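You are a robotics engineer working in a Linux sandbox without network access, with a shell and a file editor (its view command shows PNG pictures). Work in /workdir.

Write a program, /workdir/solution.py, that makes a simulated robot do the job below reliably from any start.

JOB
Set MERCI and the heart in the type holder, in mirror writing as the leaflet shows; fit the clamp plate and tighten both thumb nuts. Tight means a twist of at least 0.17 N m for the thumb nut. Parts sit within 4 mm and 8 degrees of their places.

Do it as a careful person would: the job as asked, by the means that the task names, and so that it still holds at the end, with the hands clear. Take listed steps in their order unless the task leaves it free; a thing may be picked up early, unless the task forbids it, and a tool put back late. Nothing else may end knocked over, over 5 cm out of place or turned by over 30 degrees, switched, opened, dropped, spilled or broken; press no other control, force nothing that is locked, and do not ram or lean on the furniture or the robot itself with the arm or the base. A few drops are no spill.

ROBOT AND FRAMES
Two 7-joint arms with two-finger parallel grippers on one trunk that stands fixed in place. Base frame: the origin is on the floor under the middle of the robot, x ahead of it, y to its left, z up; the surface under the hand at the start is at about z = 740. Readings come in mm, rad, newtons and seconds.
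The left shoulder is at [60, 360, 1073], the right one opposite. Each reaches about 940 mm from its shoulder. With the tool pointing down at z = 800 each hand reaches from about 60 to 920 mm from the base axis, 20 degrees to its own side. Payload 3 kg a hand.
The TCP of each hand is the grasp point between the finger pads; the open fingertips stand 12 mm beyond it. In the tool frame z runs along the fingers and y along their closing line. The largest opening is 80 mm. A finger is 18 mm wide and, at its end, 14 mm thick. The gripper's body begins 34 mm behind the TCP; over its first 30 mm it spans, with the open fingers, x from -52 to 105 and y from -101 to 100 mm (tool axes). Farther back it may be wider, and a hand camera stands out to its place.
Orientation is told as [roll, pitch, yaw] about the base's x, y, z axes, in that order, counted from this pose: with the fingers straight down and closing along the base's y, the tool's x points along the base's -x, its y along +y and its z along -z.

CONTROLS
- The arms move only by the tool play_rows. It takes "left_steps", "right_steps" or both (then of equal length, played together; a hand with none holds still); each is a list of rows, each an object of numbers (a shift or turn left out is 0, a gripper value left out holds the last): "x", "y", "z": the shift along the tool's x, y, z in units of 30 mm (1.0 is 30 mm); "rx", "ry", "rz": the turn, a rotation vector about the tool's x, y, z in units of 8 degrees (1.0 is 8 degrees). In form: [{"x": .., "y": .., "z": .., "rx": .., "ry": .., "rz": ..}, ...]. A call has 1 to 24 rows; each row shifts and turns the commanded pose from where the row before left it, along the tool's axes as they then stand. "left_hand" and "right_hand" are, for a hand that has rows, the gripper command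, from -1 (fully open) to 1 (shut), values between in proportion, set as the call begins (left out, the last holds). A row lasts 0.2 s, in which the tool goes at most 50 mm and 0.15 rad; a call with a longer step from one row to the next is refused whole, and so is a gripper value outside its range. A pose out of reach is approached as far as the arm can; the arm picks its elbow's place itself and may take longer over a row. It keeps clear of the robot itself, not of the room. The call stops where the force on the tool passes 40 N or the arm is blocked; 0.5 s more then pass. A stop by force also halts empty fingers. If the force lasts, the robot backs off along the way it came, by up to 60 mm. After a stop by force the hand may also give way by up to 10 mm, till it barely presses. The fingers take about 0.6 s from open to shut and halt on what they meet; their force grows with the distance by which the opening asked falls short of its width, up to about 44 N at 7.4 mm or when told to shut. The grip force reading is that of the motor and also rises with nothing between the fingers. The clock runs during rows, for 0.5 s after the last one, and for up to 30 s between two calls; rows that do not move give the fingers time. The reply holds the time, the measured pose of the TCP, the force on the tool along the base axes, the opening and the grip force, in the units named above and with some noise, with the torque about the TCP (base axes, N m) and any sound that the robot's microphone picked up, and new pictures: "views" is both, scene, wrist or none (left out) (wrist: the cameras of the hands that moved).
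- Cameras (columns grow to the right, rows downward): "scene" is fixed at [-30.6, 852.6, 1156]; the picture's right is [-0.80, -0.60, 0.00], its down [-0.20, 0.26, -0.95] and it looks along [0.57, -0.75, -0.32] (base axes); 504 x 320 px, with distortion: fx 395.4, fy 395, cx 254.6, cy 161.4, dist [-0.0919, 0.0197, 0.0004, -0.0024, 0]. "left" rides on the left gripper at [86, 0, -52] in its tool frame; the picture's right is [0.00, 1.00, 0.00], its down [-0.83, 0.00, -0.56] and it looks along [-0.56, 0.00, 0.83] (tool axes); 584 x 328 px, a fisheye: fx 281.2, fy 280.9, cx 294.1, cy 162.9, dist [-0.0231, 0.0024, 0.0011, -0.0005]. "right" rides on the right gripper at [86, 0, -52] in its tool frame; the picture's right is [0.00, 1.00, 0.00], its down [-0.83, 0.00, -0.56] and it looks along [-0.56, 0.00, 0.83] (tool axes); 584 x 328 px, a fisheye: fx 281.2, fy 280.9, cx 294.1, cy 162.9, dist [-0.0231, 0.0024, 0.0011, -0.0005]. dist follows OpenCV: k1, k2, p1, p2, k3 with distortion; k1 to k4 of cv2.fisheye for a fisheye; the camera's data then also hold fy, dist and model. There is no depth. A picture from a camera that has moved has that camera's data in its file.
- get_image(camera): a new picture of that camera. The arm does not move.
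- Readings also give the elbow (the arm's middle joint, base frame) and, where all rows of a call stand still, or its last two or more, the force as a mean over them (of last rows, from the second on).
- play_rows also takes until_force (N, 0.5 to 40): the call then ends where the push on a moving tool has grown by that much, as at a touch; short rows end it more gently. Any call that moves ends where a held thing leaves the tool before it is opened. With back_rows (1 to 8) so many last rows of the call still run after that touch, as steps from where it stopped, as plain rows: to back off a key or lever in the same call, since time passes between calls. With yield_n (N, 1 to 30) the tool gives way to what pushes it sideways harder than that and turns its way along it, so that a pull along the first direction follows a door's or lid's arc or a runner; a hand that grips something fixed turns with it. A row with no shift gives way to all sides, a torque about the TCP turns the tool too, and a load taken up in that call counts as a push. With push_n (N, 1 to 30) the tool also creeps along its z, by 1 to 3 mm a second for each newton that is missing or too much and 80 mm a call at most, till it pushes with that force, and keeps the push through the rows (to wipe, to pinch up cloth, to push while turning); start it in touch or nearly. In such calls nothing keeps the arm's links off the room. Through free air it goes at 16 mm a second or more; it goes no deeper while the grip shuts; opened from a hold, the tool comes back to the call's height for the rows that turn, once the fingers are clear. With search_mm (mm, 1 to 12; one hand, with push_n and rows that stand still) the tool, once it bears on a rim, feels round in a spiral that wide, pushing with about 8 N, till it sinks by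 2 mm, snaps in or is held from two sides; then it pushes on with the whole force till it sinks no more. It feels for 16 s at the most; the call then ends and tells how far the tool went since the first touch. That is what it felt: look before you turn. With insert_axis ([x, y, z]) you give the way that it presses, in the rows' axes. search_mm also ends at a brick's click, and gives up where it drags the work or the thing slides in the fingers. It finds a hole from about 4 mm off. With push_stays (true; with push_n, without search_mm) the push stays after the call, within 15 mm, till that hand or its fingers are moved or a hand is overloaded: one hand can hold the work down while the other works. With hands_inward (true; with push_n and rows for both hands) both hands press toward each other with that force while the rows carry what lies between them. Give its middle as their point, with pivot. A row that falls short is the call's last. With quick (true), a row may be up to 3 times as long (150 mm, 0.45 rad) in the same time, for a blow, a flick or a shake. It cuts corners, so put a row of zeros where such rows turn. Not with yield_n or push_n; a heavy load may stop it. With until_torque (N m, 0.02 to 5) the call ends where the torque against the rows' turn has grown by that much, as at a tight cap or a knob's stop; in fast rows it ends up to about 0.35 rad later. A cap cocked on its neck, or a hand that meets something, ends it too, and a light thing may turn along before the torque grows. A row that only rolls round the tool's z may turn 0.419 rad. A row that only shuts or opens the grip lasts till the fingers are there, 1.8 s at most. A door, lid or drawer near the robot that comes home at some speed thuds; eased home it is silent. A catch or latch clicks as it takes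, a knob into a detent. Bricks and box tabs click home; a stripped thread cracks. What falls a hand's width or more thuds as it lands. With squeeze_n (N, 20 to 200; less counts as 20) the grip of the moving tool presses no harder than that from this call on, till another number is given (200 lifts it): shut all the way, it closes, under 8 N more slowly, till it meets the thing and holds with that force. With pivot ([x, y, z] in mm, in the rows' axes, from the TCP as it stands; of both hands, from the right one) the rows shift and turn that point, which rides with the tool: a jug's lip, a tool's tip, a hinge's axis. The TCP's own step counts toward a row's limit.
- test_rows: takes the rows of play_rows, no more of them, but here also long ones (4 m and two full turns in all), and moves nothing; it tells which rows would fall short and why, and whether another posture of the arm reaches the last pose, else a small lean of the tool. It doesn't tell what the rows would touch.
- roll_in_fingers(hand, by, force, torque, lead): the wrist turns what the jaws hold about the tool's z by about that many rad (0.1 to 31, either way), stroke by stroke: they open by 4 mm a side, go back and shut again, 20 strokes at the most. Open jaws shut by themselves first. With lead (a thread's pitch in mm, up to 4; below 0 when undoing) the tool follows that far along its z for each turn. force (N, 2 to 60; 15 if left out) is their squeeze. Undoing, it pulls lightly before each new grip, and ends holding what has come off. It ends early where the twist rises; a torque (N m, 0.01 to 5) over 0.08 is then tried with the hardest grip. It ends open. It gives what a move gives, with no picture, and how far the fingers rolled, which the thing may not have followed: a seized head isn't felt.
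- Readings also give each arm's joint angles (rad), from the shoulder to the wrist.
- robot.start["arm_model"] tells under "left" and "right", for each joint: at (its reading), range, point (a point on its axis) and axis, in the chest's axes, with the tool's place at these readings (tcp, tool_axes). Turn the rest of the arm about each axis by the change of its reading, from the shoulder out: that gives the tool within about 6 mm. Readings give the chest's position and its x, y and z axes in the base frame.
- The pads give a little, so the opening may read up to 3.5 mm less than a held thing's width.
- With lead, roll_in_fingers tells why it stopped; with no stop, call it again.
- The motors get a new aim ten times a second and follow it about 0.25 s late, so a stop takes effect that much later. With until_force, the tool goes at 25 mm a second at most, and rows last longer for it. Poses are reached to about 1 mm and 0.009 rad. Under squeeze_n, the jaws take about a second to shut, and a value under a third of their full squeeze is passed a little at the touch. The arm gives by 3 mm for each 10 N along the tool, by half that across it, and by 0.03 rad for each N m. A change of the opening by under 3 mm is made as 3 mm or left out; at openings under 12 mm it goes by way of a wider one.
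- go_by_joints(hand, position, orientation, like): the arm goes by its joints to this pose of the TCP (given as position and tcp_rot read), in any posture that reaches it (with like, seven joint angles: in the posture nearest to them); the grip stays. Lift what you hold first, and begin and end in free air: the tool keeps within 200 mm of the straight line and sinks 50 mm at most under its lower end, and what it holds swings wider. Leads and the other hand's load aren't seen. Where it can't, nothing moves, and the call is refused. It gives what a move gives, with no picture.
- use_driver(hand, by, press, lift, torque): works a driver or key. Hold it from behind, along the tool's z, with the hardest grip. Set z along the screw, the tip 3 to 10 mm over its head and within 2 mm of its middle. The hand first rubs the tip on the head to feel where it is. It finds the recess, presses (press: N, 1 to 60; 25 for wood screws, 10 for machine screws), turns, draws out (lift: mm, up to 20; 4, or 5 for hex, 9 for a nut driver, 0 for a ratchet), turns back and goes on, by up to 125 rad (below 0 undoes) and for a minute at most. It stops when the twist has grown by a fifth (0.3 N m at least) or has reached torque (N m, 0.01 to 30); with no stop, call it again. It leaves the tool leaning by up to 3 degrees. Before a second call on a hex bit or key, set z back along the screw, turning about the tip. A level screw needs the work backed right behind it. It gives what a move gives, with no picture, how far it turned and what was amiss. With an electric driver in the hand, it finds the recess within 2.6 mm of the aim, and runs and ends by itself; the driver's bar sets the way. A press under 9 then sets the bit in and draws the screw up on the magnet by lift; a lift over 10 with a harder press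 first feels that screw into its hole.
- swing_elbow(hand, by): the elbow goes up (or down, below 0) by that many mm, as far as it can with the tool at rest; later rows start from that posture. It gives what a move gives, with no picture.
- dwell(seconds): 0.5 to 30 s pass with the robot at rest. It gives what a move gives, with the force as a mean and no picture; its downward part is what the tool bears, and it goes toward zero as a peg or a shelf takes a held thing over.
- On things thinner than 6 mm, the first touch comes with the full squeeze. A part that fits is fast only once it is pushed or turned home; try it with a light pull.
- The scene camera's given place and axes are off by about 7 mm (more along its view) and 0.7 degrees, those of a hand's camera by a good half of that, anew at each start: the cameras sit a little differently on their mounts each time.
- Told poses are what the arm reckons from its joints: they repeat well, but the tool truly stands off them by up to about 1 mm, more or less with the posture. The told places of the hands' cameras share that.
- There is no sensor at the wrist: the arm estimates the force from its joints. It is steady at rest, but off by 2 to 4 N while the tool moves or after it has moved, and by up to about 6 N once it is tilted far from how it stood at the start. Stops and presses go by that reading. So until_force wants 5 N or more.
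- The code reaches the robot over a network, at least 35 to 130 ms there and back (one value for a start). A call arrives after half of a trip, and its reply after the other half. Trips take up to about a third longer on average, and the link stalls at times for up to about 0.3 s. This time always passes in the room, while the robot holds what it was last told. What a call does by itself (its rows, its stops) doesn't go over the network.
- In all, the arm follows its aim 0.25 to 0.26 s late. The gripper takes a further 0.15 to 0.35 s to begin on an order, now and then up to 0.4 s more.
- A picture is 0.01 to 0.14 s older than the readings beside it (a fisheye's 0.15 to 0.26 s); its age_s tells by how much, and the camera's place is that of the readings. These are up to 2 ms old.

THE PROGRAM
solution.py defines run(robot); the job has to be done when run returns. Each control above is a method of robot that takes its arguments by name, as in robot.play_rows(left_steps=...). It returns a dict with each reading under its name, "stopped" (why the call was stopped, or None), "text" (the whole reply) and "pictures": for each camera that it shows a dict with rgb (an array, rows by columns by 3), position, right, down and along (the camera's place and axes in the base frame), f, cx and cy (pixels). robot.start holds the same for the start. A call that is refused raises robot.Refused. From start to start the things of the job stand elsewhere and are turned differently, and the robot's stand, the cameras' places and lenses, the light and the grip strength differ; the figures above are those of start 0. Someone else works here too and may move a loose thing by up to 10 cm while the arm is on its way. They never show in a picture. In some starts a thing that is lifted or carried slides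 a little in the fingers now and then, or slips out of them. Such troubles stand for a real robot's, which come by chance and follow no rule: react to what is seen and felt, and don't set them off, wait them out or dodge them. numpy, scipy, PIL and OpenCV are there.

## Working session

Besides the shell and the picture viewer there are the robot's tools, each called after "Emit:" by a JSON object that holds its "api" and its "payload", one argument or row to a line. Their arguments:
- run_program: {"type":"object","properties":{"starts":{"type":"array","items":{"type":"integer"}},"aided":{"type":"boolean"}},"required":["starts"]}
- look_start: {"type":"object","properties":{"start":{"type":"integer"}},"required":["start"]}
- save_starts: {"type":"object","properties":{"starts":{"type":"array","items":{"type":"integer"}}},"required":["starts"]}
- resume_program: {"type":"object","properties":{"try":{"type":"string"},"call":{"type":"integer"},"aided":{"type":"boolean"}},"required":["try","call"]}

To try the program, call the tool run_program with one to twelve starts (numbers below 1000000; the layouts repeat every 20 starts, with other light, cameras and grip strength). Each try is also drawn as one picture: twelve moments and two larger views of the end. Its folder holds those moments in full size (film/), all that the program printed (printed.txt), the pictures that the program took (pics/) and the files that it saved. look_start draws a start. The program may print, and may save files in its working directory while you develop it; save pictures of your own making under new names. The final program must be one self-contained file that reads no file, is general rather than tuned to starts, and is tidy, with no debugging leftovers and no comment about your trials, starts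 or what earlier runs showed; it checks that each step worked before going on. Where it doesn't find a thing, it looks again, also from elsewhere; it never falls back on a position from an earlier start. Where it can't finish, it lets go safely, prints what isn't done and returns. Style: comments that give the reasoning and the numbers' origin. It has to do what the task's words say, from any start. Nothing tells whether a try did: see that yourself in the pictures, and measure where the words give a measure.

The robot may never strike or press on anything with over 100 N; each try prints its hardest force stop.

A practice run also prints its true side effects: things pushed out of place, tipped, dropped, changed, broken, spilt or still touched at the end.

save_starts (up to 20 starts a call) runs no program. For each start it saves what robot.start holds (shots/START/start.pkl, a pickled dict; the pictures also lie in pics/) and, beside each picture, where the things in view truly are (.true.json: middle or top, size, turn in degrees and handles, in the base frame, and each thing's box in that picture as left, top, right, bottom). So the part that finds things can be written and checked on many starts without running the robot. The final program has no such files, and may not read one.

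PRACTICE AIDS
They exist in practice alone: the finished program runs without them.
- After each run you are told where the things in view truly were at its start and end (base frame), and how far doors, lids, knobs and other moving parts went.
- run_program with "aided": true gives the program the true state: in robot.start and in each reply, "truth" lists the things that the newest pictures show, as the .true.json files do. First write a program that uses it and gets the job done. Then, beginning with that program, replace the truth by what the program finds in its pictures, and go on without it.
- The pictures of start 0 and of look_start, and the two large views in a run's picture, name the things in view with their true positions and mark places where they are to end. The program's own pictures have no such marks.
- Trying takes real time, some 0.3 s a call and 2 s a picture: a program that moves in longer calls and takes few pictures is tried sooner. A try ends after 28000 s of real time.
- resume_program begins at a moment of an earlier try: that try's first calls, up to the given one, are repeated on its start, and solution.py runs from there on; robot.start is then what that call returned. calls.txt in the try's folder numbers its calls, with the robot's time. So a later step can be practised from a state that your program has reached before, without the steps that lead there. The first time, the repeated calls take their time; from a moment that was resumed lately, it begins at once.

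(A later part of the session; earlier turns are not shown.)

```bash
cd /workdir; cat src/20_camera.py src/25_fit.py
```

```text
# ----------------------------------------------------------------------------- cameras and pictures

def ramp(values, low, high):
    """0 at low, 1 at high and straight in between."""
    return np.clip((values - low) / (high - low), 0, 1)


def sample(image, pixels):
    """Bilinear look-up for an array of pixel positions."""
    flat = pixels.reshape(-1, pixels.shape[-2], 2).astype(np.float32)
    values = cv2.remap(image, flat, None, cv2.INTER_LINEAR, borderMode=cv2.BORDER_REPLICATE)
    return values.reshape(pixels.shape[:-1] + image.shape[2:])


class Eye:
    """A hand's fisheye camera. Its told mount is several mm off and is corrected by calibrate()."""

    def __init__(self, tool, picture):
        camera = np.eye(4)
        axes = np.array([picture[name] for name in ("right", "down", "along")]).T
        camera[:3, :3] = Rotation.from_matrix(axes).as_matrix()
        camera[:3, 3] = picture["position"]
        self.told = inverse(tool) @ camera
        self.mount = self.told.copy()
        self.focal = np.array([picture["f"], picture["fy"]])
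        self.centre = np.array([picture["cx"], picture["cy"]])
        self.dist = list(picture["dist"])
        self.size = np.array(picture["rgb"].shape[1::-1])

    def stretch(self, angle):
        k, square = self.dist, angle * angle
        return 1 + square * (k[0] + square * (k[1] + square * (k[2] + square * k[3])))

    def pixels(self, points):
        """Where points given in the camera's axes show."""
        off_axis = np.hypot(points[..., 0], points[..., 1]) + 1e-9
        angle = np.arctan2(off_axis, points[..., 2])
        return points[..., :2] * (angle * self.stretch(angle) / off_axis)[..., None] * self.focal + self.centre

    def rays(self, pixels):
        flat = (pixels - self.centre) / self.focal
        angle = radius = np.linalg.norm(flat, axis=-1, keepdims=True) + 1e-9
        for _ in range(4):
            angle = radius / self.stretch(angle)
        return np.concatenate([flat * np.sin(angle) / radius, np.cos(angle)], -1)

    def shows(self, pixels):
        # The corners of the picture are black beyond about 295 px from its centre.
        inside = ((pixels > 2) & (pixels < self.size - 3)).all(-1)
        return inside & (np.linalg.norm(pixels - self.centre, axis=-1) < 285)


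class View:
    """One picture with the pose that it was taken from.

    Exposure and colour cast differ between cameras, so colours are told relative to the green table,
    which fills a third or more of every picture: red and blue are the logs of those channels over green,
    light is the log of the brightness. In these terms steel and paper are at red 0.2, blue 0.05 to 0.12,
    the pale boards at 0.3, -0.1, brass at 0.2 to 0.5, below -0.6, and the handle at 0.5, -0.9.
    """

    def __init__(self, eye, tool, gap, picture, load=()):
        self.eye, self.tool, self.gap, self.rgb = eye, tool, gap, picture["rgb"]
        self.in_front = [box.at(tool, 1.0) for box in finger_boxes(gap) + list(load)]
        logs = np.log(cv2.GaussianBlur(self.rgb.astype(np.float32), (0, 0), 0.7) + 10)
        light, red, blue = logs[..., 1], logs[..., 0] - logs[..., 1], logs[..., 2] - logs[..., 1]
        green = (red < -0.08) & (blue > -0.45) & (blue < 0.1) & (light > np.log(60))
        if green.mean() < 0.02:
            green = light > 0
        self.light, self.red, self.blue = (c - np.median(c[green]) for c in (light, red, blue))
        self.level = float(np.median(self.rgb[..., 1][green])) + 1

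    @property
    def camera(self):
        return self.tool @ self.eye.mount

    @property
    def origin(self):
        return self.camera[:3, 3]

    def project(self, points):
        return self.eye.pixels(apply(inverse(self.camera), points))

    def on_level(self, pixels, z):
        """Where the rays through pixels meet a level plane."""
        rays = self.eye.rays(np.asarray(pixels, float)) @ self.camera[:3, :3].T
        return self.origin + rays * (z - self.origin[2]) / np.minimum(rays[..., 2:], -0.01)

    def sees(self, points, others=()):
        """Which points lie in the picture, hidden neither by the hand nor by other boxes."""
        seen = self.eye.shows(self.project(points))
        for box in self.in_front + list(others):
            seen &= ~box.hides(self.origin, points)
        return seen

    @cached_property
    def tones(self):
        """Brightness and two colour differences. They are linear in the picture, so blur moves no edge."""
        mix = np.array([[0.3, 0.6, 0.1], [2, -2, 0], [0, -1, 1]], np.float32)
        return cv2.GaussianBlur(self.rgb.astype(np.float32), (0, 0), 0.6) @ mix.T / self.level

    # How much each pixel looks like a material, from 0 to 1.

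    @cached_property
    def dark(self):
        return ramp(self.light, -0.7, -1.1)

    @cached_property
    def table(self):
        return ramp(self.red, 0.12, 0.05) * ramp(self.blue, -0.5, -0.3) * ramp(self.light, -1.5, -1.2)

    @cached_property
    def brass(self):
        return ramp(self.blue, -0.35, -0.65) * ramp(self.red, 0.72, 0.6)

    @property
    def wood(self):
        return ramp(self.red, 0.2, 0.26) * ramp(self.blue, 0.02, -0.03) * (1 - self.brass) * (1 - self.dark)

    @property
    def grey(self):
        return ramp(self.red, 0.06, 0.12) * ramp(self.blue, -0.08, -0.01)

    @property
    def paper(self):
        return self.grey * ramp(self.blue, 0.24, 0.17) * ramp(self.light, -0.9, -0.6)

    @property
    def brown(self):
        return ramp(self.blue, -0.3, -0.5) * ramp(self.red, 0.3, 0.4)

# ----------------------------------------------------------------------------- fitting shapes to pictures

def rectangle(half_x, half_y, z):
    """Corners, anticlockwise from above."""
    return [(-half_x, -half_y, z), (half_x, -half_y, z), (half_x, half_y, z), (-half_x, half_y, z), (-half_x, -half_y, z)]


def circle(radius, z, x=0.0):
    angles = np.linspace(0, 2 * np.pi, 17)
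    return np.c_[x + radius * np.cos(angles), radius * np.sin(angles), np.full(17, z)]


class Shape:
    """A rigid thing: the boxes that it fills and the lines on it that show as edges.

    With dark, the thing is black and lies to the left of each line as the camera sees it.
    """

    def __init__(self, boxes, lines, spacing, dark=False):
        self.boxes, self.dark = boxes, dark
        points, tangents = [], []
        for line in lines:
            line = np.array(line, float)
            for a, b in zip(line, line[1:]):
                count = max(1, round(np.linalg.norm(b - a) / spacing))
                points += [a + (b - a) * (i + 0.5) / count for i in range(count)]
                tangents += [unit(b - a)] * count
        self.points, self.tangents = np.array(points), np.array(tangents)

    def at(self, pose, grown=0.0):
        return [box.at(pose, grown) for box in self.boxes]


class Edges:
    """The edges found in one view near those of a shape, and how they would move with it and with the camera."""

    def __init__(self, shape, pose, view, reach, others=(), on_hand=False):
        world = apply(pose, shape.points)
        seen = view.eye.shows(view.project(world)) if on_hand else view.sees(world, list(others) + shape.at(pose, -0.2))
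        self.count = int(seen.sum())
        to_camera = inverse(view.camera) @ pose
        local, turn = shape.points[seen], to_camera[:3, :3]
        points = apply(to_camera, local)
        pixels = view.eye.pixels(points)
        slopes = (view.eye.pixels(points[:, None] + 0.01 * np.eye(3)) - pixels[:, None]) / 0.01
        along = unit(np.einsum("nk,nkd->nd", shape.tangents[seen] @ turn.T, slopes))
        right = np.c_[-along[:, 1], along[:, 0]]
        pull = np.einsum("nkd,nd->nk", slopes, right)
        self.by_pose = np.c_[pull @ turn, np.cross(local, pull @ turn)]
        self.by_mount = -np.c_[pull, np.cross(points, pull)]
        self.offsets, self.weights = np.zeros(self.count), np.zeros(self.count)
        if self.count:
            self.search(view, pixels, along, right, reach, shape.dark)

    def search(self, view, pixels, along, right, reach, dark):
        steps = np.arange(-reach - 1.5, reach + 1.6, 0.5)
        across = pixels[:, None] + steps[:, None] * right[:, None]
        tones = np.mean([sample(view.tones, across + side * along[:, None]) for side in (-1, 0, 1)], 0)
        change = tones[:, 4:] - tones[:, :-4]
        strength = np.maximum(change[..., 0], 0) if dark else np.linalg.norm(change, axis=-1)
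        before, middle, after = strength[:, :-2], strength[:, 1:-1], strength[:, 2:]
        steps = steps[3:-3]
        peaks = middle * (middle > before) * (middle >= after)
        # Of two edges the nearer one wins, unless the other is far stronger.
        rows, best = np.arange(self.count), np.argmax(np.sqrt(peaks) * (1 - 0.5 * (steps / reach) ** 2), 1)
        before, middle, after = before[rows, best], middle[rows, best], after[rows, best]
        self.offsets = steps[best] + 0.25 * np.clip((after - before) / (2 * middle - before - after + 1e-9), -1, 1)
        self.weights = ramp(peaks[rows, best], 0.03, 0.15)

    def robust(self, scale):
        return self.weights / (1 + (self.offsets / scale) ** 2) ** 2

    @property
    def agreeing(self):
        return float(np.sum((self.weights > 0.3) & (np.abs(self.offsets) < 1.3)))


def solve(terms, deviation, leeway):
    """One Gauss-Newton step for (rows, edges, scale) terms, drawn to a prior of the given leeway."""
    normal, side = np.diag(1 / leeway ** 2), -deviation / leeway ** 2
    for rows, edges, scale in terms:
        # Neighbouring edge points err together, so each counts as if it were a whole pixel off.
        weighted = rows.T * edges.robust(scale)
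        normal, side = normal + weighted @ rows, side + weighted @ edges.offsets
    return np.linalg.solve(normal, side)


def step_between(a, b):
    step = inverse(a) @ b
    return np.r_[step[:3, 3], Rotation.from_matrix(step[:3, :3]).as_rotvec()]


# How far a pose may move along and about its own axes (mm, rad).
ON_LEVEL = np.array([20, 20, 1e-3, 1e-5, 1e-5, 0.3])
ANYHOW = np.array([10, 10, 10, 0.3, 0.3, 0.3])


def align(shape, pose, views, leeway, reaches=(4, 3, 2, 2), others=()):
    """Move a shape till its edges lie on those in the views. Also tells what share of them does."""
    first = pose
    for reach in reaches:
        for _ in range(2):
            found = [Edges(shape, pose, view, reach, others) for view in views]
            pose = pose @ nudge(solve([(e.by_pose, e, 0.6 * reach) for e in found], step_between(first, pose), leeway))
    return pose, sum(e.agreeing for e in found) / max(20, sum(e.count for e in found))


def chart(views, z, paint, xs, ys):
    """A map of the table at one height: the mean of what the views show there, steep views counting most."""
    points = np.stack(np.broadcast_arrays(xs[None], ys[:, None], float(z)), -1)
    total, weights = 0, 1e-4
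    for view in views:
        weight = view.sees(points) * unit(view.origin - points)[..., 2] ** 4
        total, weights = total + weight * sample(paint(view), view.project(points)), weights + weight
    return (total / weights).astype(np.float32)


def match(views, z, pattern, yaws, cell=3.0):
    """Places (score, pose) where a flat pattern fits, the best first.

    The pattern lists, for each material, rectangles (x0, x1, y0, y1) that should show it and ones that
    should not. A score of 1 means that all do so.
    """
    xs, ys = np.arange(130, 960, cell), np.arange(-960, 960, cell)
    charts = {name: chart(views, z, lambda view: 2 * getattr(view, name) - 1, xs, ys) for name in pattern}
    radius = max(np.hypot(max(-r[0], r[1]), max(-r[2], r[3])) for both in pattern.values() for rs in both for r in rs)
    ticks = cell * np.arange(-(radius // cell), radius // cell + 1)
    grid = np.stack(np.broadcast_arrays(ticks[None], ticks[:, None], 0.0), -1)
    best, best_yaw = np.full((len(ys), len(xs)), -1.0), np.zeros((len(ys), len(xs)))
    for yaw in yaws:
        x, y, _ = np.moveaxis(apply(frame(yaw=-yaw), grid), -1, 0)
        score = 0
        for name, both in pattern.items():
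            masks = [np.any([(x >= r[0]) & (x < r[1]) & (y >= r[2]) & (y < r[3]) for r in rs], 0) for rs in both]
            kernel = (masks[0] / masks[0].sum() - masks[1] / masks[1].sum()) / (2 * len(pattern))
            score = score + cv2.filter2D(charts[name], -1, kernel.astype(np.float32), borderType=cv2.BORDER_CONSTANT)
        best_yaw[score > best] = yaw
        best = np.maximum(best, score)
    rows, columns = np.nonzero((best == cv2.dilate(best, np.ones((41, 41)))) & (best > 0.25))
    places = [(best[r, c], frame((xs[c], ys[r], TABLE), best_yaw[r, c])) for r, c in zip(rows, columns)]
    return sorted(places, key=lambda place: -place[0])
```

```bash
cd /workdir; cat src/30_things.py src/40_arm.py
```

```text
# ----------------------------------------------------------------------------- the things

# All sizes were measured in close pictures and by touch. Every frame has its origin in the thing's underside.

# The holder: x runs along the slot, y toward the handle.
SLOT_LENGTH, SLOT_FLOOR, RIM, STUD_X, STUD_TIP = 96.0, 12.0, 19.5, 68.5, 35.0
HOLDER = Shape([Box((-86, 86), (-23.75, 23.75), (0, RIM)), Box((-4, 4), (23, 55), (6, 14)), Box((-10, 10), (50, 126), (0, 20))]
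               + [Box((x - 3, x + 3), (-3, 3), (RIM, STUD_TIP)) for x in (-STUD_X, STUD_X)],
               [rectangle(86, 23.75, RIM), rectangle(48.1, 12.9, RIM)], 3.0)
HOLDER_PATTERN = {
    "grey": ([(-86, 86, 13, 23), (-86, 86, -23, -13), (-86, -50, -13, 13), (50, 86, -13, 13)],
             [(-86, 86, 27, 42), (-86, 86, -42, -27), (-110, -89, -30, 30), (89, 110, -30, 30)]),
    "brown": ([(-7, 7, 58, 120)], [(-26, -14, 58, 120), (14, 26, 58, 120)])}

PLATE_THICKNESS, RIB_TOP = 5.0, 14.0
PLATE = Shape([Box((-84, 84), (-20, 20), (0, PLATE_THICKNESS))],
              [rectangle(84, 20, PLATE_THICKNESS), rectangle(48.5, 10, PLATE_THICKNESS)[::-1]], 3.0, dark=True)
PLATE_PATTERN = {
    "dark": ([(-84, 84, 10, 20), (-84, 84, -20, -10), (-84, -49, -10, 10), (49, 84, -10, 10)],
             [(-44, 44, -6, 6), (-84, 84, 25, 33), (-84, 84, -33, -25), (-100, -88, -20, 20), (88, 100, -20, 20)])}

# A leaflet is an A3 sheet that leans back on a stand; its frame lies in the middle of its lower edge.
SHEET = frame(roll=63.2)
LEAFLET = Shape([Box((-210, 210), (0, 297), (-130, 0), SHEET)],
                [apply(SHEET, [(-210, 200, 0), (-210, 0, 0), (210, 0, 0), (210, 200, 0)])], 8.0)
LEAFLET_PATTERN = {"paper": ([(-210, 210, 3, 24)], [(-210, 210, -20, -3), (-240, -214, 0, 24), (214, 240, 0, 24)])}


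def pads(gap):
    """The edges of the black finger pads that the hand's own camera sees, in tool axes."""
    lines = []
    for side in (1, -1):
        for line in ([(9, 9.4, -5), (9, 9.3, 7.5)], [(9, 8, 8.4), (9, 2.5, 8.3)], [(-9, 2.5, -6.4), (-9, 8, -6.4)]):
            lines.append([(x, side * (gap / 2 + y), z) for x, y, z in line][::side])
    return Shape([], lines, 1.0, dark=True)


def calibrate(eye, views):
    """Correct a camera's mount by the finger pads in its views, and tell what share of their edges fits.

    This ties the camera to the true fingers, which is what counts for gripping and fitting. It takes two
    different openings to tell the pads' distance from how much blur widens them.
    """
    for reach in (20, 14, 9, 6, 4, 3, 2, 2):
        # The told mount is off by up to 9 mm and 0.6 degrees. The turn is freed once the pads are near,
        # but not that about the closing line, which they don't show.
        leeway = np.r_[5, 5, 5, 1e-5, [0.004 if reach < 6 else 1e-5] * 2, 0.5]
        found = [Edges(pads(view.gap), view.tool, view, reach, on_hand=True) for view in views]
        terms = [(np.c_[e.by_mount, np.ones(e.count)], e, 0.6 * reach) for e in found]
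        eye.mount = eye.mount @ nudge(solve(terms, np.r_[step_between(eye.told, eye.mount), 0], leeway))
    return sum(e.agreeing for e in found) / sum(e.count for e in found)

# ----------------------------------------------------------------------------- the arms

# The hand in tool axes, from its description and from its outline in the other hand's camera.
FINGERTIP = 12.0
HAND_BODY = [
    Box((-24, 24), (-102, 102), (-155, -34)),
    Box((-52, -30), (-16, 16), (-80, -44)),                                     # housing opposite the camera
    Box((-13, 13), (-14, 14), (-13, 13), frame((92, 0, -64), pitch=-34)),       # camera
    Box((26, 80), (-6, 6), (-98, -66)),                                         # its stalk
]
HAND_POINTS = np.vstack([box.surface(12) for box in HAND_BODY])


def finger_boxes(gap):
    """Both fingers at an opening: 14.5 mm thick at the tip, spreading to 27 mm at the root."""
    boxes = []
    for half_width, inner, outer, z in ((9, 0, 14.5, (-8, FINGERTIP)), (10, 8, 20, (-16, -8)), (11, 8, 27, (-34, -16))):
        for side in (-1, 1):
            boxes.append(Box((-half_width, half_width), sorted(side * (gap / 2 + np.array([inner, outer]))), z))
    return boxes


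def hand_points(gap, load=()):
    """Points on the hand, its fingers and the boxes (in tool axes) that it carries."""
    return np.vstack([HAND_POINTS] + [box.surface(4.5) for box in finger_boxes(gap)]
                     + [box.surface(8) for box in load])


def between(a, b, shift, turn):
    """Waypoints from just after a up to b, at most shift mm and turn degrees apart."""
    count = max(1, int(np.ceil(max(np.linalg.norm(b[:3] - a[:3]) / shift, np.linalg.norm(b[3:] - a[3:]) / turn))))
    return [a + (b - a) * i / count for i in range(1, count + 1)]


def along_path(start, path, shift, turn):
    ways = []
    for a, b in zip([start] + list(path), path):
        ways += between(a, b, shift, turn)
    return ways


def rows_through(start, ways):
    """play_rows steps (units of 30 mm and 8 degrees, in tool axes) that lead through waypoints."""
    rows, last = [], tool_frame(start)
    for way in ways:
        pose = tool_frame(way)
        step = inverse(last) @ pose
        turn = Rotation.from_matrix(step[:3, :3]).as_rotvec(degrees=True)
        rows.append(dict(zip(("x", "y", "z", "rx", "ry", "rz"), np.r_[step[:3, 3] / 30, turn / 8].tolist())))
        last = pose
    return rows


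def raised(way, by):
    return way + [0, 0, by, 0, 0, 0]


class Arm:
    """One arm: its readings, its motions and its camera."""

    # Link lengths from arm_model: shoulder to elbow, elbow to wrist, wrist to the hand's axis, and on to the TCP.
    UPPER, FOREARM, CRANK, HAND = 326.6, 392.8, 88.0, 207.0
    FOREARM_BEND = np.arctan2(82.5, 384)
    MAX_ROWS = 24

    def __init__(self, robot, side):
        self.robot, self.side, self.reply = robot, side, robot.start
        self.sign = 1 if side == "left" else -1
        model = robot.start["arm_model"][side]
        self.shoulder = np.array(robot.start["chest position"]) + model["point"][0]
        self.twist_range = np.degrees(model["range"][6])
        self.aim = waypoint(self.pose)
        self.opening = 80.0
        self.load = []
        self.eye = Eye(self.pose, robot.start["pictures"][side])

    def reading(self, name):
        return np.array(self.reply[f"{self.side}_{name}"])

    @property
    def pose(self):
        roll, pitch, yaw = np.degrees(self.reading("tcp_rot"))
        return tool_frame(np.r_[self.reading("position"), yaw, pitch, roll])

    @property
    def where(self):
        return waypoint(self.pose, self.aim[3])

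    @property
    def gap(self):
        return float(self.reading("finger_gap"))

    # -- what the arm can reach

    def posture(self, way):
        """Elbow, wrist, wrist bend and last joint's angle with the elbow up, which the arm prefers."""
        pose = tool_frame(way)
        axis = pose[:3, 2]
        head = pose[:3, 3] - self.HAND * axis
        back = (self.shoulder - head) * [1, 1, 0]
        for _ in range(4):
            back = unit(back - (back @ axis) * axis)
            wrist = head + self.CRANK * back
            span = np.linalg.norm(wrist - self.shoulder)
            out = (wrist - self.shoulder) / span
            over = unit(UP - out[2] * out)
            angle = np.arccos(np.clip((span ** 2 + self.FOREARM ** 2 - self.UPPER ** 2)
                                      / (2 * span * self.FOREARM), -1, 1))
            forearm = np.cos(angle + self.FOREARM_BEND) * out - np.sin(angle + self.FOREARM_BEND) * over
            # The small second term keeps the wrist's hinge defined where hand and forearm line up.
            hinge = np.cross(forearm, axis)
            plane = np.cross(over, out)
            hinge = unit(hinge * np.sign(hinge @ plane) + 0.1 * plane)
            back = np.cross(hinge, axis)
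        elbow = wrist - self.FOREARM * (np.cos(angle) * out - np.sin(angle) * over)
        bend = np.degrees(np.arctan2(-forearm @ back, forearm @ axis))
        twist = -np.degrees(np.arctan2(np.cross(back, pose[:3, 0]) @ axis, back @ pose[:3, 0]))
        rough = way[3] - self.bearing(way)
        return elbow, wrist, bend, self.sign * (rough + wrap(twist - rough))

    def bearing(self, way):
        return np.degrees(np.arctan2(way[1] - self.shoulder[1], way[0] - self.shoulder[0]))

    def strain(self, way):
        """0 for an easy pose, over 1 where the elbow would have to swing far out, infinite out of reach."""
        _, wrist, bend, twist = self.posture(way)
        span = np.linalg.norm(wrist - self.shoulder)
        spare = min(twist - self.twist_range[0], self.twist_range[1] - twist)
        # The elbow is straight at a span of 719 mm and folded to its stop at 213 mm.
        if not 140 < span < 705 or spare < -15 or bend < -30:
            return np.inf
        return max(0, (span - 660) / 60) + max(0, (290 - span) / 70) + max(0, (20 - spare) / 20) \
            + max(0, (15 - bend) / 20)

    def ways_for(self, pose):
        """The waypoints, a whole turn apart, that give a tool pose; the easiest first."""
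        way = waypoint(pose)
        ways = [way + [0, 0, 0, turn, 0, 0] for turn in (-360, 0, 360)]
        ways = [(self.strain(w), i, w) for i, w in enumerate(ways) if abs(w[3] - self.bearing(w)) < 260]
        return [w for strain, _, w in sorted(ways) if strain < np.inf]

    def clearance(self, ways, obstacles, points):
        """Least distance of the hand's points, the wrist and the forearm from the obstacles."""
        least = np.inf
        for way in ways:
            pose = tool_frame(way)
            elbow, wrist, _, _ = self.posture(way)
            hand = apply(pose, points)
            # The links are about 50 mm in radius; 10 mm more allow for another place of the elbow.
            links = np.vstack([apply(pose, [(0, 0, -z) for z in (160, 207, 245)]), np.linspace(wrist, elbow, 6)])
            for box in obstacles:
                least = min(least, box.distance(links).min() - 60)
                if box.distance(way[:3]) < 200:
                    least = min(least, box.distance(hand).min())
            if least < 0:
                break
        return least

    def reaches(self, path):
        """Ask the robot whether it can follow a path from here, clear of itself."""
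        rows = rows_through(self.aim, along_path(self.aim, path, 400, 60))
        if len(rows) > self.MAX_ROWS:
            return False
        try:
            return "fall short" not in self.robot.test_rows(**{f"{self.side}_steps": rows})["text"]
        except self.robot.Refused:
            return False

    def route(self, goal, obstacles, start=None):
        """A free path to the goal: up, across and down, by way of one more point if need be."""
        here = start is None
        start = self.aim if here else start
        points = hand_points(self.opening, self.load)
        if self.clearance([goal], obstacles, points) < 0:
            return None

        def lifted(way, extra):
            # Nothing on the table but the leaflets stands higher than a stamp set in the holder, 41 mm.
            lowest = apply(tool_frame(way), points)[:, 2].min()
            return raised(way, max(0, TABLE + 48 + extra - lowest))

        options = []
        for extra in (0, 70, 160, 290):
            a, b = lifted(start, extra), lifted(goal, extra)
            options.append([a, b])
            for dx, dy in itertools.product((0, -70, 70, -150, 150), (0, -120, 120)):
                via = (a + b) / 2 + [dx, dy, 0, 0, 0, 0]
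                options.append([a, via, b])
                options.append([a, np.r_[via[:3], a[3:]], np.r_[via[:3], b[3:]], b])

        def effort(path):
            ways = np.array([start] + path + [goal])
            return np.linalg.norm(np.diff(ways[:, :3], axis=0), axis=1).sum() + 30 * len(path)

        allowed = max(1.0, self.strain(start), self.strain(goal)) + 0.8
        refusals = 0
        for path in sorted(options, key=effort):
            ways = along_path(path[0], path[1:], 30, 12)
            if max(map(self.strain, ways)) > allowed or self.clearance(ways, obstacles, points) < 0:
                continue
            path = [w for w, before in zip(path + [goal], [start] + path) if np.abs(w - before).max() > 0.01]
            if not here or not path or self.reaches(path):
                return path or [goal]
            refusals += 1
            if refusals == 6:
                break
        return None

    # -- motions

    def play(self, rows, opening=None, **options):
        if opening is not None:
            self.opening = opening
            options[f"{self.side}_hand"] = float(np.clip(1 - opening / 40, -1, 1))
        self.reply = self.robot.play_rows(**{f"{self.side}_steps": rows}, **options)
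        return self.reply["stopped"]

    def move(self, path, shift=40.0, opening=None, look=False):
        """Follow waypoints through free air; with look, end at rest and return the camera's view."""
        ways = along_path(self.aim, path, shift, min(8.0, shift / 2))
        # A picture is up to 0.26 s old and the arm 0.25 s late: one more row lets both catch up.
        ways += ways[-1:] * look
        for first in range(0, len(ways), self.MAX_ROWS):
            part = ways[first:first + self.MAX_ROWS]
            last = first + self.MAX_ROWS >= len(ways)
            stopped = self.play(rows_through(self.aim, part), opening, **({"views": "wrist"} if look and last else {}))
            self.aim = part[-1]
            miss = self.where - self.aim
            if stopped or np.linalg.norm(miss[:3]) > 6 or np.abs(miss[3:]).max() > 3:
                self.aim = self.where
                raise Trouble(f"the {self.side} arm did not get where it was sent ({stopped})")
        # The robot does not tell its commanded pose. Poses scatter evenly about it, so a running
        # mean of the misses keeps the two from drifting apart after stops.
        self.aim = self.aim + 0.25 * miss
        return View(self.eye, self.pose, self.gap, self.reply["pictures"][self.side]) if look else None

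    def go(self, goal, obstacles, opening=None, look=False):
        if opening is not None and opening > self.opening:
            self.opening = opening
        path = self.route(goal, obstacles)
        if path is None:
            raise Trouble(f"the {self.side} arm has no free way")
        return self.move(path, 25.0 if self.load else 45.0, opening, look)

    def look(self):
        self.reply = self.robot.get_image(camera=self.side)
        return View(self.eye, self.pose, self.gap, self.reply["pictures"][self.side])

    def viewpoint(self, target, distance, yaw, pitch):
        """The tool pose at which the camera looks straight at a target from a distance."""
        pose = tool_frame([0, 0, 0, yaw, pitch, 0])
        pose[:3, 3] = target - apply(pose @ self.eye.mount, (0, 0, distance))
        return pose
```

```bash
cd /workdir; cat dev/data.py src/ex_common.py src/ex1.py src/ex2.py src/collect.py
```

```text
import pickle,glob,sys,numpy as np,cv2
np.set_printoptions(suppress=True,linewidth=200,precision=2)
RUNS={int(f.split('start')[1].split('/')[0]):f for f in ['/workdir/runs/006_start0/data.pkl']+sorted(glob.glob('/workdir/runs/014_*/data.pkl'))}
def load(s): return pickle.load(open(RUNS[s],'rb'))
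def sheet(T,cols,f='/workdir/pics/m1.png'):
    h=max(i.shape[0] for i in T); w=max(i.shape[1] for i in T); rows=(len(T)+cols-1)//cols
    M=np.zeros((rows*h,cols*w,3),np.uint8)
    for k,i in enumerate(T): M[k//cols*h:k//cols*h+i.shape[0],k%cols*w:k%cols*w+i.shape[1]]=i if i.ndim==3 else i[...,None]
    cv2.imwrite(f,M)
def bgr(l): return np.ascontiguousarray(l['reply']['pictures'][l['side']]['rgb'][:,:,::-1])
def label(im,t): cv2.putText(im,t,(3,12),0,0.42,(0,0,255)); return im
def lib(files=('10_geometry','20_camera','25_fit','30_things','35_parts','40_arm')):
    import types,os
    m=types.ModuleType('sol')
    for f in files:
        p='/workdir/src/%s.py'%f
        if os.path.exists(p): exec(compile(open(p).read(),p,'exec'),m.__dict__)
    return m
def tool_of(S,r,side):
    roll,pitch,yaw=np.degrees(r[side+'_tcp_rot']); return S.tool_frame(np.r_[r[side+'_position'],yaw,pitch,roll])
def views_of(S,d):
    eyes={s:S.Eye(tool_of(S,d['start'],s),d['start']['pictures'][s]) for s in ('left','right')}
    V=[]
    for l in d['log']:
        s=l['side']; r=l['reply']
        v=S.View(eyes[s],tool_of(S,r,s),r[s+'_finger_gap'],r['pictures'][s]); v.name=l['name']; v.side=s; v.truth=r.get('truth',[]); V.append(v)
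    return eyes,V
def draw(S,v,items,k=2,crop=None,gamma=0.8):
    im=(255*(v.rgb[:,:,::-1]/255.)**gamma).astype(np.uint8); o=np.zeros(2)
    if crop is not None:
        c,h=crop; c=np.round(v.project(np.array(c,float))).astype(int); o=c-h
        im=cv2.copyMakeBorder(im,400,400,400,400,0)[max(0,400+o[1]):,max(0,400+o[0]):][:2*h,:2*h]
    im=cv2.resize(im,None,fx=k,fy=k,interpolation=cv2.INTER_CUBIC)
    for shape,pose,*col in items:
        P=S.apply(pose,shape.points)
        if shape.boxes: P=P[v.sees(P,shape.at(pose,-0.2))]
        for p in (v.project(P)-o+0.5)*k-0.5:
            if np.abs(p).max()<5000: cv2.circle(im,(int(p[0]*16),int(p[1]*16)),12,col[0] if col else (0,0,255),-1,cv2.LINE_AA,4)
    return im
def ready(S,s):
    d=load(s); eyes,V=views_of(S,d)
    for side,eye in eyes.items(): S.calibrate(eye,[v for v in V if v.side==side and v.name.startswith(('survey','start')) and v.gap>5])
    return d,V
import pickle,time
np.set_printoptions(suppress=True,linewidth=200)
def press(A,goal,force=6,step=2.0,**o):
    ways=between(A.aim,goal,step,3)
    for f in range(0,len(ways),24):
        part=ways[f:f+24]
        st=A.play(rows_through(A.aim,part),until_force=force,**o)
        if st:
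            A.aim=A.where; return st
        A.aim=part[-1]
    return None
def jaws(A,opening,**o):
    return A.play([{}],opening=opening,**o)
def truth(A,name=None,cam=None):
    r=A.robot.get_image(camera=cam or A.side)
    T=r.get('truth',[])
    return [t for t in T if name is None or name in t['name']]
def tp(t): return frame((*t['centre'][:2],t['foot_top_z'][0]),t['yaw'])
def st(A,tag=''):
    r=A.reply; s=A.side
    print('%-14s t=%.1f'%(tag,r['t']),np.round(A.where,1),'F',r[s+'_ft_force'],'M',r[s+'_moment'],'gap',r[s+'_finger_gap'],r[s+'_finger_force'],'|',r['stopped'])
def brief(T):
    for t in T: print('     ',t['name'],t['centre'],t['yaw'],t['tilt'],t['foot_top_z'])
WID=dict(m=19,e=12,r=14,c=15.5,i=11,h=21)
NAME=dict(m='letter m stamp',e='letter e stamp',r='letter r stamp',c='letter c stamp',i='letter i stamp',h='heart stamp')
FLAT=[Box((-2000,2000),(-2000,2000),(0,TABLE))]
def mkarm(robot,side):
    s=robot.start
    if side not in s['pictures']: s['pictures'][side]=robot.get_image(camera=side)['pictures'][side]
    return Arm(robot,side)
def tail(A): print('   TEXT',[l for l in A.reply['text'].split('\n') if not l.startswith(('left_','right_','t:','chest'))])
def run(robot):
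    L,R=Arm(robot,'left'),Arm(robot,'right')
    for A in (L,R):
        A.move([np.r_[A.aim[:2],1070,0,0,0],np.array([400,A.sign*560,1060,0,0,0.])])
    P=dict(m=(357,431,-18),e=(340,10,136),r=(319,191,171),c=(325,255,89),i=(338,53,-115),h=(563,159,-125))
    H=frame((463,32,752),-92)@frame((0,-50.7,0))
    A=L; x=48
    for k,dy in zip('merci'+'h',(0,1.0,-1.0,2.0,0,0)):
        S=frame((*P[k][:2],740),P[k][2]); w=WID[k]
        off=min(0,w/2-9-0.5) if k not in 'mh' else 0
        gap=1.5 if k!='h' else 1.5
        xs=x-w/2-gap
        best=None
        for flip in (0,180):
            G=frame((off,0,25),flip)@FINGERS_DOWN
            for a in A.ways_for(S@G):
                for b in A.ways_for(H@frame((xs,dy,0))@G):
                    c=A.strain(a)+A.strain(b)+abs(a[3]-b[3])/400
                    if best is None or c<best[0]: best=(c,a,b,G)
        c,a,b,G=best
        print('==',k,np.round(a),np.round(b),round(c,2))
        A.load=[]
        A.go(raised(a,45),FLAT,opening=30)
        brief(truth(A,NAME[k]))
        A.move([a],10); st(A,'at')
        jaws(A,0); st(A,'grip')
        A.move([raised(a,50)],15); st(A,'lift')
        A.go(raised(b,45),FLAT); 
        T=truth(A); brief([t for t in T if t['name'] in (NAME[k],'type holder')])
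        A.move([raised(b,12)],10); A.move([A.aim]); st(A,'hover'); print('    in holder',np.round((inverse(H)@A.pose@inverse(G))[:3,3],2),'want',xs,dy)
        press(A,raised(b,-2)); st(A,'press'); print('    in holder',np.round((inverse(H)@A.pose@inverse(G))[:3,3],2))
        if A.where[2]>b[2]+3:
            A.play([{}]*3,push_n=10,search_mm=4); print(A.reply['text'][:600]); A.aim=A.where; st(A,'search'); print('    in holder',np.round((inverse(H)@A.pose@inverse(G))[:3,3],2))
        A.move([raised(A.aim,0.7)])
        press(A,A.aim+np.r_[H[:3,0]*(gap+1),0,0,0],step=1); st(A,'slide'); print('    in holder',np.round((inverse(H)@A.pose@inverse(G))[:3,3],2))
        jaws(A,30); A.move([raised(A.aim,50)],15)
        T=truth(A); brief([t for t in T if t['name'] in (NAME[k],'type holder')])
        x-=w
def mkarm(robot,side):
    s=robot.start
    if side not in s['pictures']: s['pictures'][side]=robot.get_image(camera=side)['pictures'][side]
    return Arm(robot,side)
def run(robot):
    print(robot.start.keys())
    L,R=mkarm(robot,'left'),mkarm(robot,'right')
    L.opening=30
    L.go(np.array([400,560,1060,0,0,0.]),FLAT)
    H=frame((463,26,760),-93.6)@frame((0,-50.7,0))
    S=frame((386,-218,754),-92)
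    A=R
    best=None
    for flip in (0,180):
        G=frame((0,0,13),flip)@FINGERS_DOWN
        for a in A.ways_for(S@G):
            for b in A.ways_for(H@G):
                c=A.strain(a)+A.strain(b)+abs(a[3]-b[3])/400
                if best is None or c<best[0]: best=(c,a,b,G)
    c,a,b,G=best
    print(a,b,c)
    A.go(raised(a,45),FLAT,opening=54)
    A.move([a],10); st(A,'at')
    jaws(A,0); st(A,'grip')
    A.move([raised(a,60)],15); st(A,'lift')
    A.move([raised(b,50)],20)
    brief(truth(A))
    A.move([raised(b,26)],10); A.move([A.aim]); st(A,'hover')
    rel=lambda: print('    in holder',np.round((inverse(H)@A.pose@inverse(G))[:3,3],2))
    rel(); truth(A)
    for k in range(3):
        press(A,raised(b,-2)); st(A,'press'); rel()
        if A.where[2]<b[2]+2: break
        A.play([{}]*3,push_n=10,search_mm=3); print(A.reply['text'][-500:]); A.aim=A.where; st(A,'search'); rel()
        brief([t for t in truth(A) if 'holder' in t['name'] or 'plate' in t['name']])
    jaws(A,54); A.move([raised(A.aim,70)],15)
    brief(truth(A))
    # nut
    N=frame((495,-158,740),-92); G=frame((0,0,14))@FINGERS_DOWN
    a=A.ways_for(N@G)[0]
    A.go(raised(a,45),FLAT,opening=38); A.move([a],10); jaws(A,0); st(A,'grip'); A.move([raised(a,70)],15)
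    t=truth(A,'thumb'); brief(t)
    b=A.ways_for(H@frame((68.5,0,15))@G)[0]
    A.move([raised(b,25)],20); 
    brief(truth(A))
    A.move([raised(b,5)],10);A.move([A.aim]); st(A,'hover'); rel()
    press(A,raised(b,-12),step=1); st(A,'press'); rel()
    brief(truth(A))
import pickle
TRUTH={}
def rec(arm,name,extra=None):
    r=arm.reply
    for t in r.get('truth',[]):
        key=t['name']
        if key=='thumb nut' or 'flower' in key or 'bead' in key or 'reel' in key: key+=str([round(c/12) for c in t['centre']])
        TRUTH[key]=t
    LOG.append(dict(name=name,side=arm.side,reply={k:v for k,v in r.items() if k not in('text',)},aim=arm.aim.copy()))
LOG=[]
def run(robot):
    try: work(robot)
    finally:
        pickle.dump(dict(start=robot.start,log=LOG,truth=TRUTH),open('data.pkl','wb'))
def work(robot):
    L,R=Arm(robot,'left'),Arm(robot,'right')
    rec(L,'start');rec(R,'start')
    for A in (L,R):
        A.move([np.r_[A.aim[:2],1070,0,0,0],np.array([400,A.sign*560,1060,0,0,0.])])
    for A in (L,R):
        s=A.sign
        for i,(w,g) in enumerate((([410,s*400,1060,0,22,0],80),([490,s*400,1070,0,0,0],0),([490,s*130,1070,0,0,0],0),([410,s*130,1060,0,22,0],40))):
            A.move([np.array(w,float)]*4,opening=g,look=True); rec(A,'survey%d'%i)
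        A.move([np.array([400,A.sign*560,1060,0,0,0.])],opening=80)
    def tp(t): return frame((*t['centre'][:2],TABLE),t['yaw'])
    def obstacles():
        obs=[Box((-2000,2000),(-2000,2000),(0,TABLE+37))]
        if 'leaflet' in TRUTH: obs.append(Box((-210,210),(0,297),(-130,0),frame((0,-96.5,0),roll=63.2)).at(tp(TRUTH['leaflet']),14))
        else: obs.append(Box((-400,400),(0,297),(-130,0),frame((0,-96.5,0),roll=63.2)).at(frame((790,-100,TABLE),-90),14))
        return obs
    H=tp(TRUTH['type holder'])@frame((0,-50.7,19.5))
    def go(A,name,poses,opening=None):
        for pose in poses:
            for w in A.ways_for(pose):
                if A.strain(w)>1.5: continue
                p=A.route(w,obstacles())
                if p is not None:
                    try: A.move(p+[p[-1]]*2,45,opening=opening,look=True)
                    except Trouble as e: print(e); continue
                    rec(A,name); return True
        print(name,'none')
    def visit(A,name,target,dist,yaws,pitches,opening=None):
        return go(A,name,(A.viewpoint(target,d,yaw,pitch) for pitch in pitches for d in (dist,dist+30,dist+70) for yaw in yaws),opening)
    for A in (L,R):
        b=A.bearing(H[:3,3])
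        for i,(dy,pitch,d,g) in enumerate(((0,28,240,80),(80,25,170,20),(0,0,170,50),(-85,0,190,80),(-170,20,180,35))):
            visit(A,'holder%d'%i,H[:3,3],d,[b+A.sign*dy+k for k in (0,15,-15,30,-30)],[pitch,pitch-15],g)
        go(A,'holder5',[H@frame((20,0,h),f)@FINGERS_DOWN for h in (60,90) for f in (0,180)],18)
        if A is R:
            P=tp(TRUTH['clamp plate'])@frame((0,0,19)); b=A.bearing(P[:3,3])
            visit(A,'plate0',P[:3,3],200,[b,b+30,b-30],[30,15,0],54)
            visit(A,'plate1',P[:3,3],160,[yaw_of(P),yaw_of(P)+180],[0,15])
        for k,t in list(TRUTH.items()):
            if (A is L and 'stamp' in k) or (A is R and 'nut' in k):
                c=np.array(t['centre']); c[2]=t['foot_top_z'][1]; b=A.bearing(c)
                visit(A,k+'/top',c,150,[b,b+40,b-40,b+80,b-80],[30,15,0],32)
                if ' a ' in k or ' l ' in k: continue
                visit(A,k+'/pre',c,130,[t['yaw'],t['yaw']+180,t['yaw']+90,t['yaw']-90],[0,15])
                if t['tilt']:
                    for dy in (-110,100,-200): visit(A,k+'/x%d'%dy,c,135,[b+A.sign*dy+j for j in (0,20,-20)],[0,15])
        try: A.go(np.array([400,A.sign*560,1060,0,0,0.]),obstacles())
        except Trouble as e: print(e)
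```

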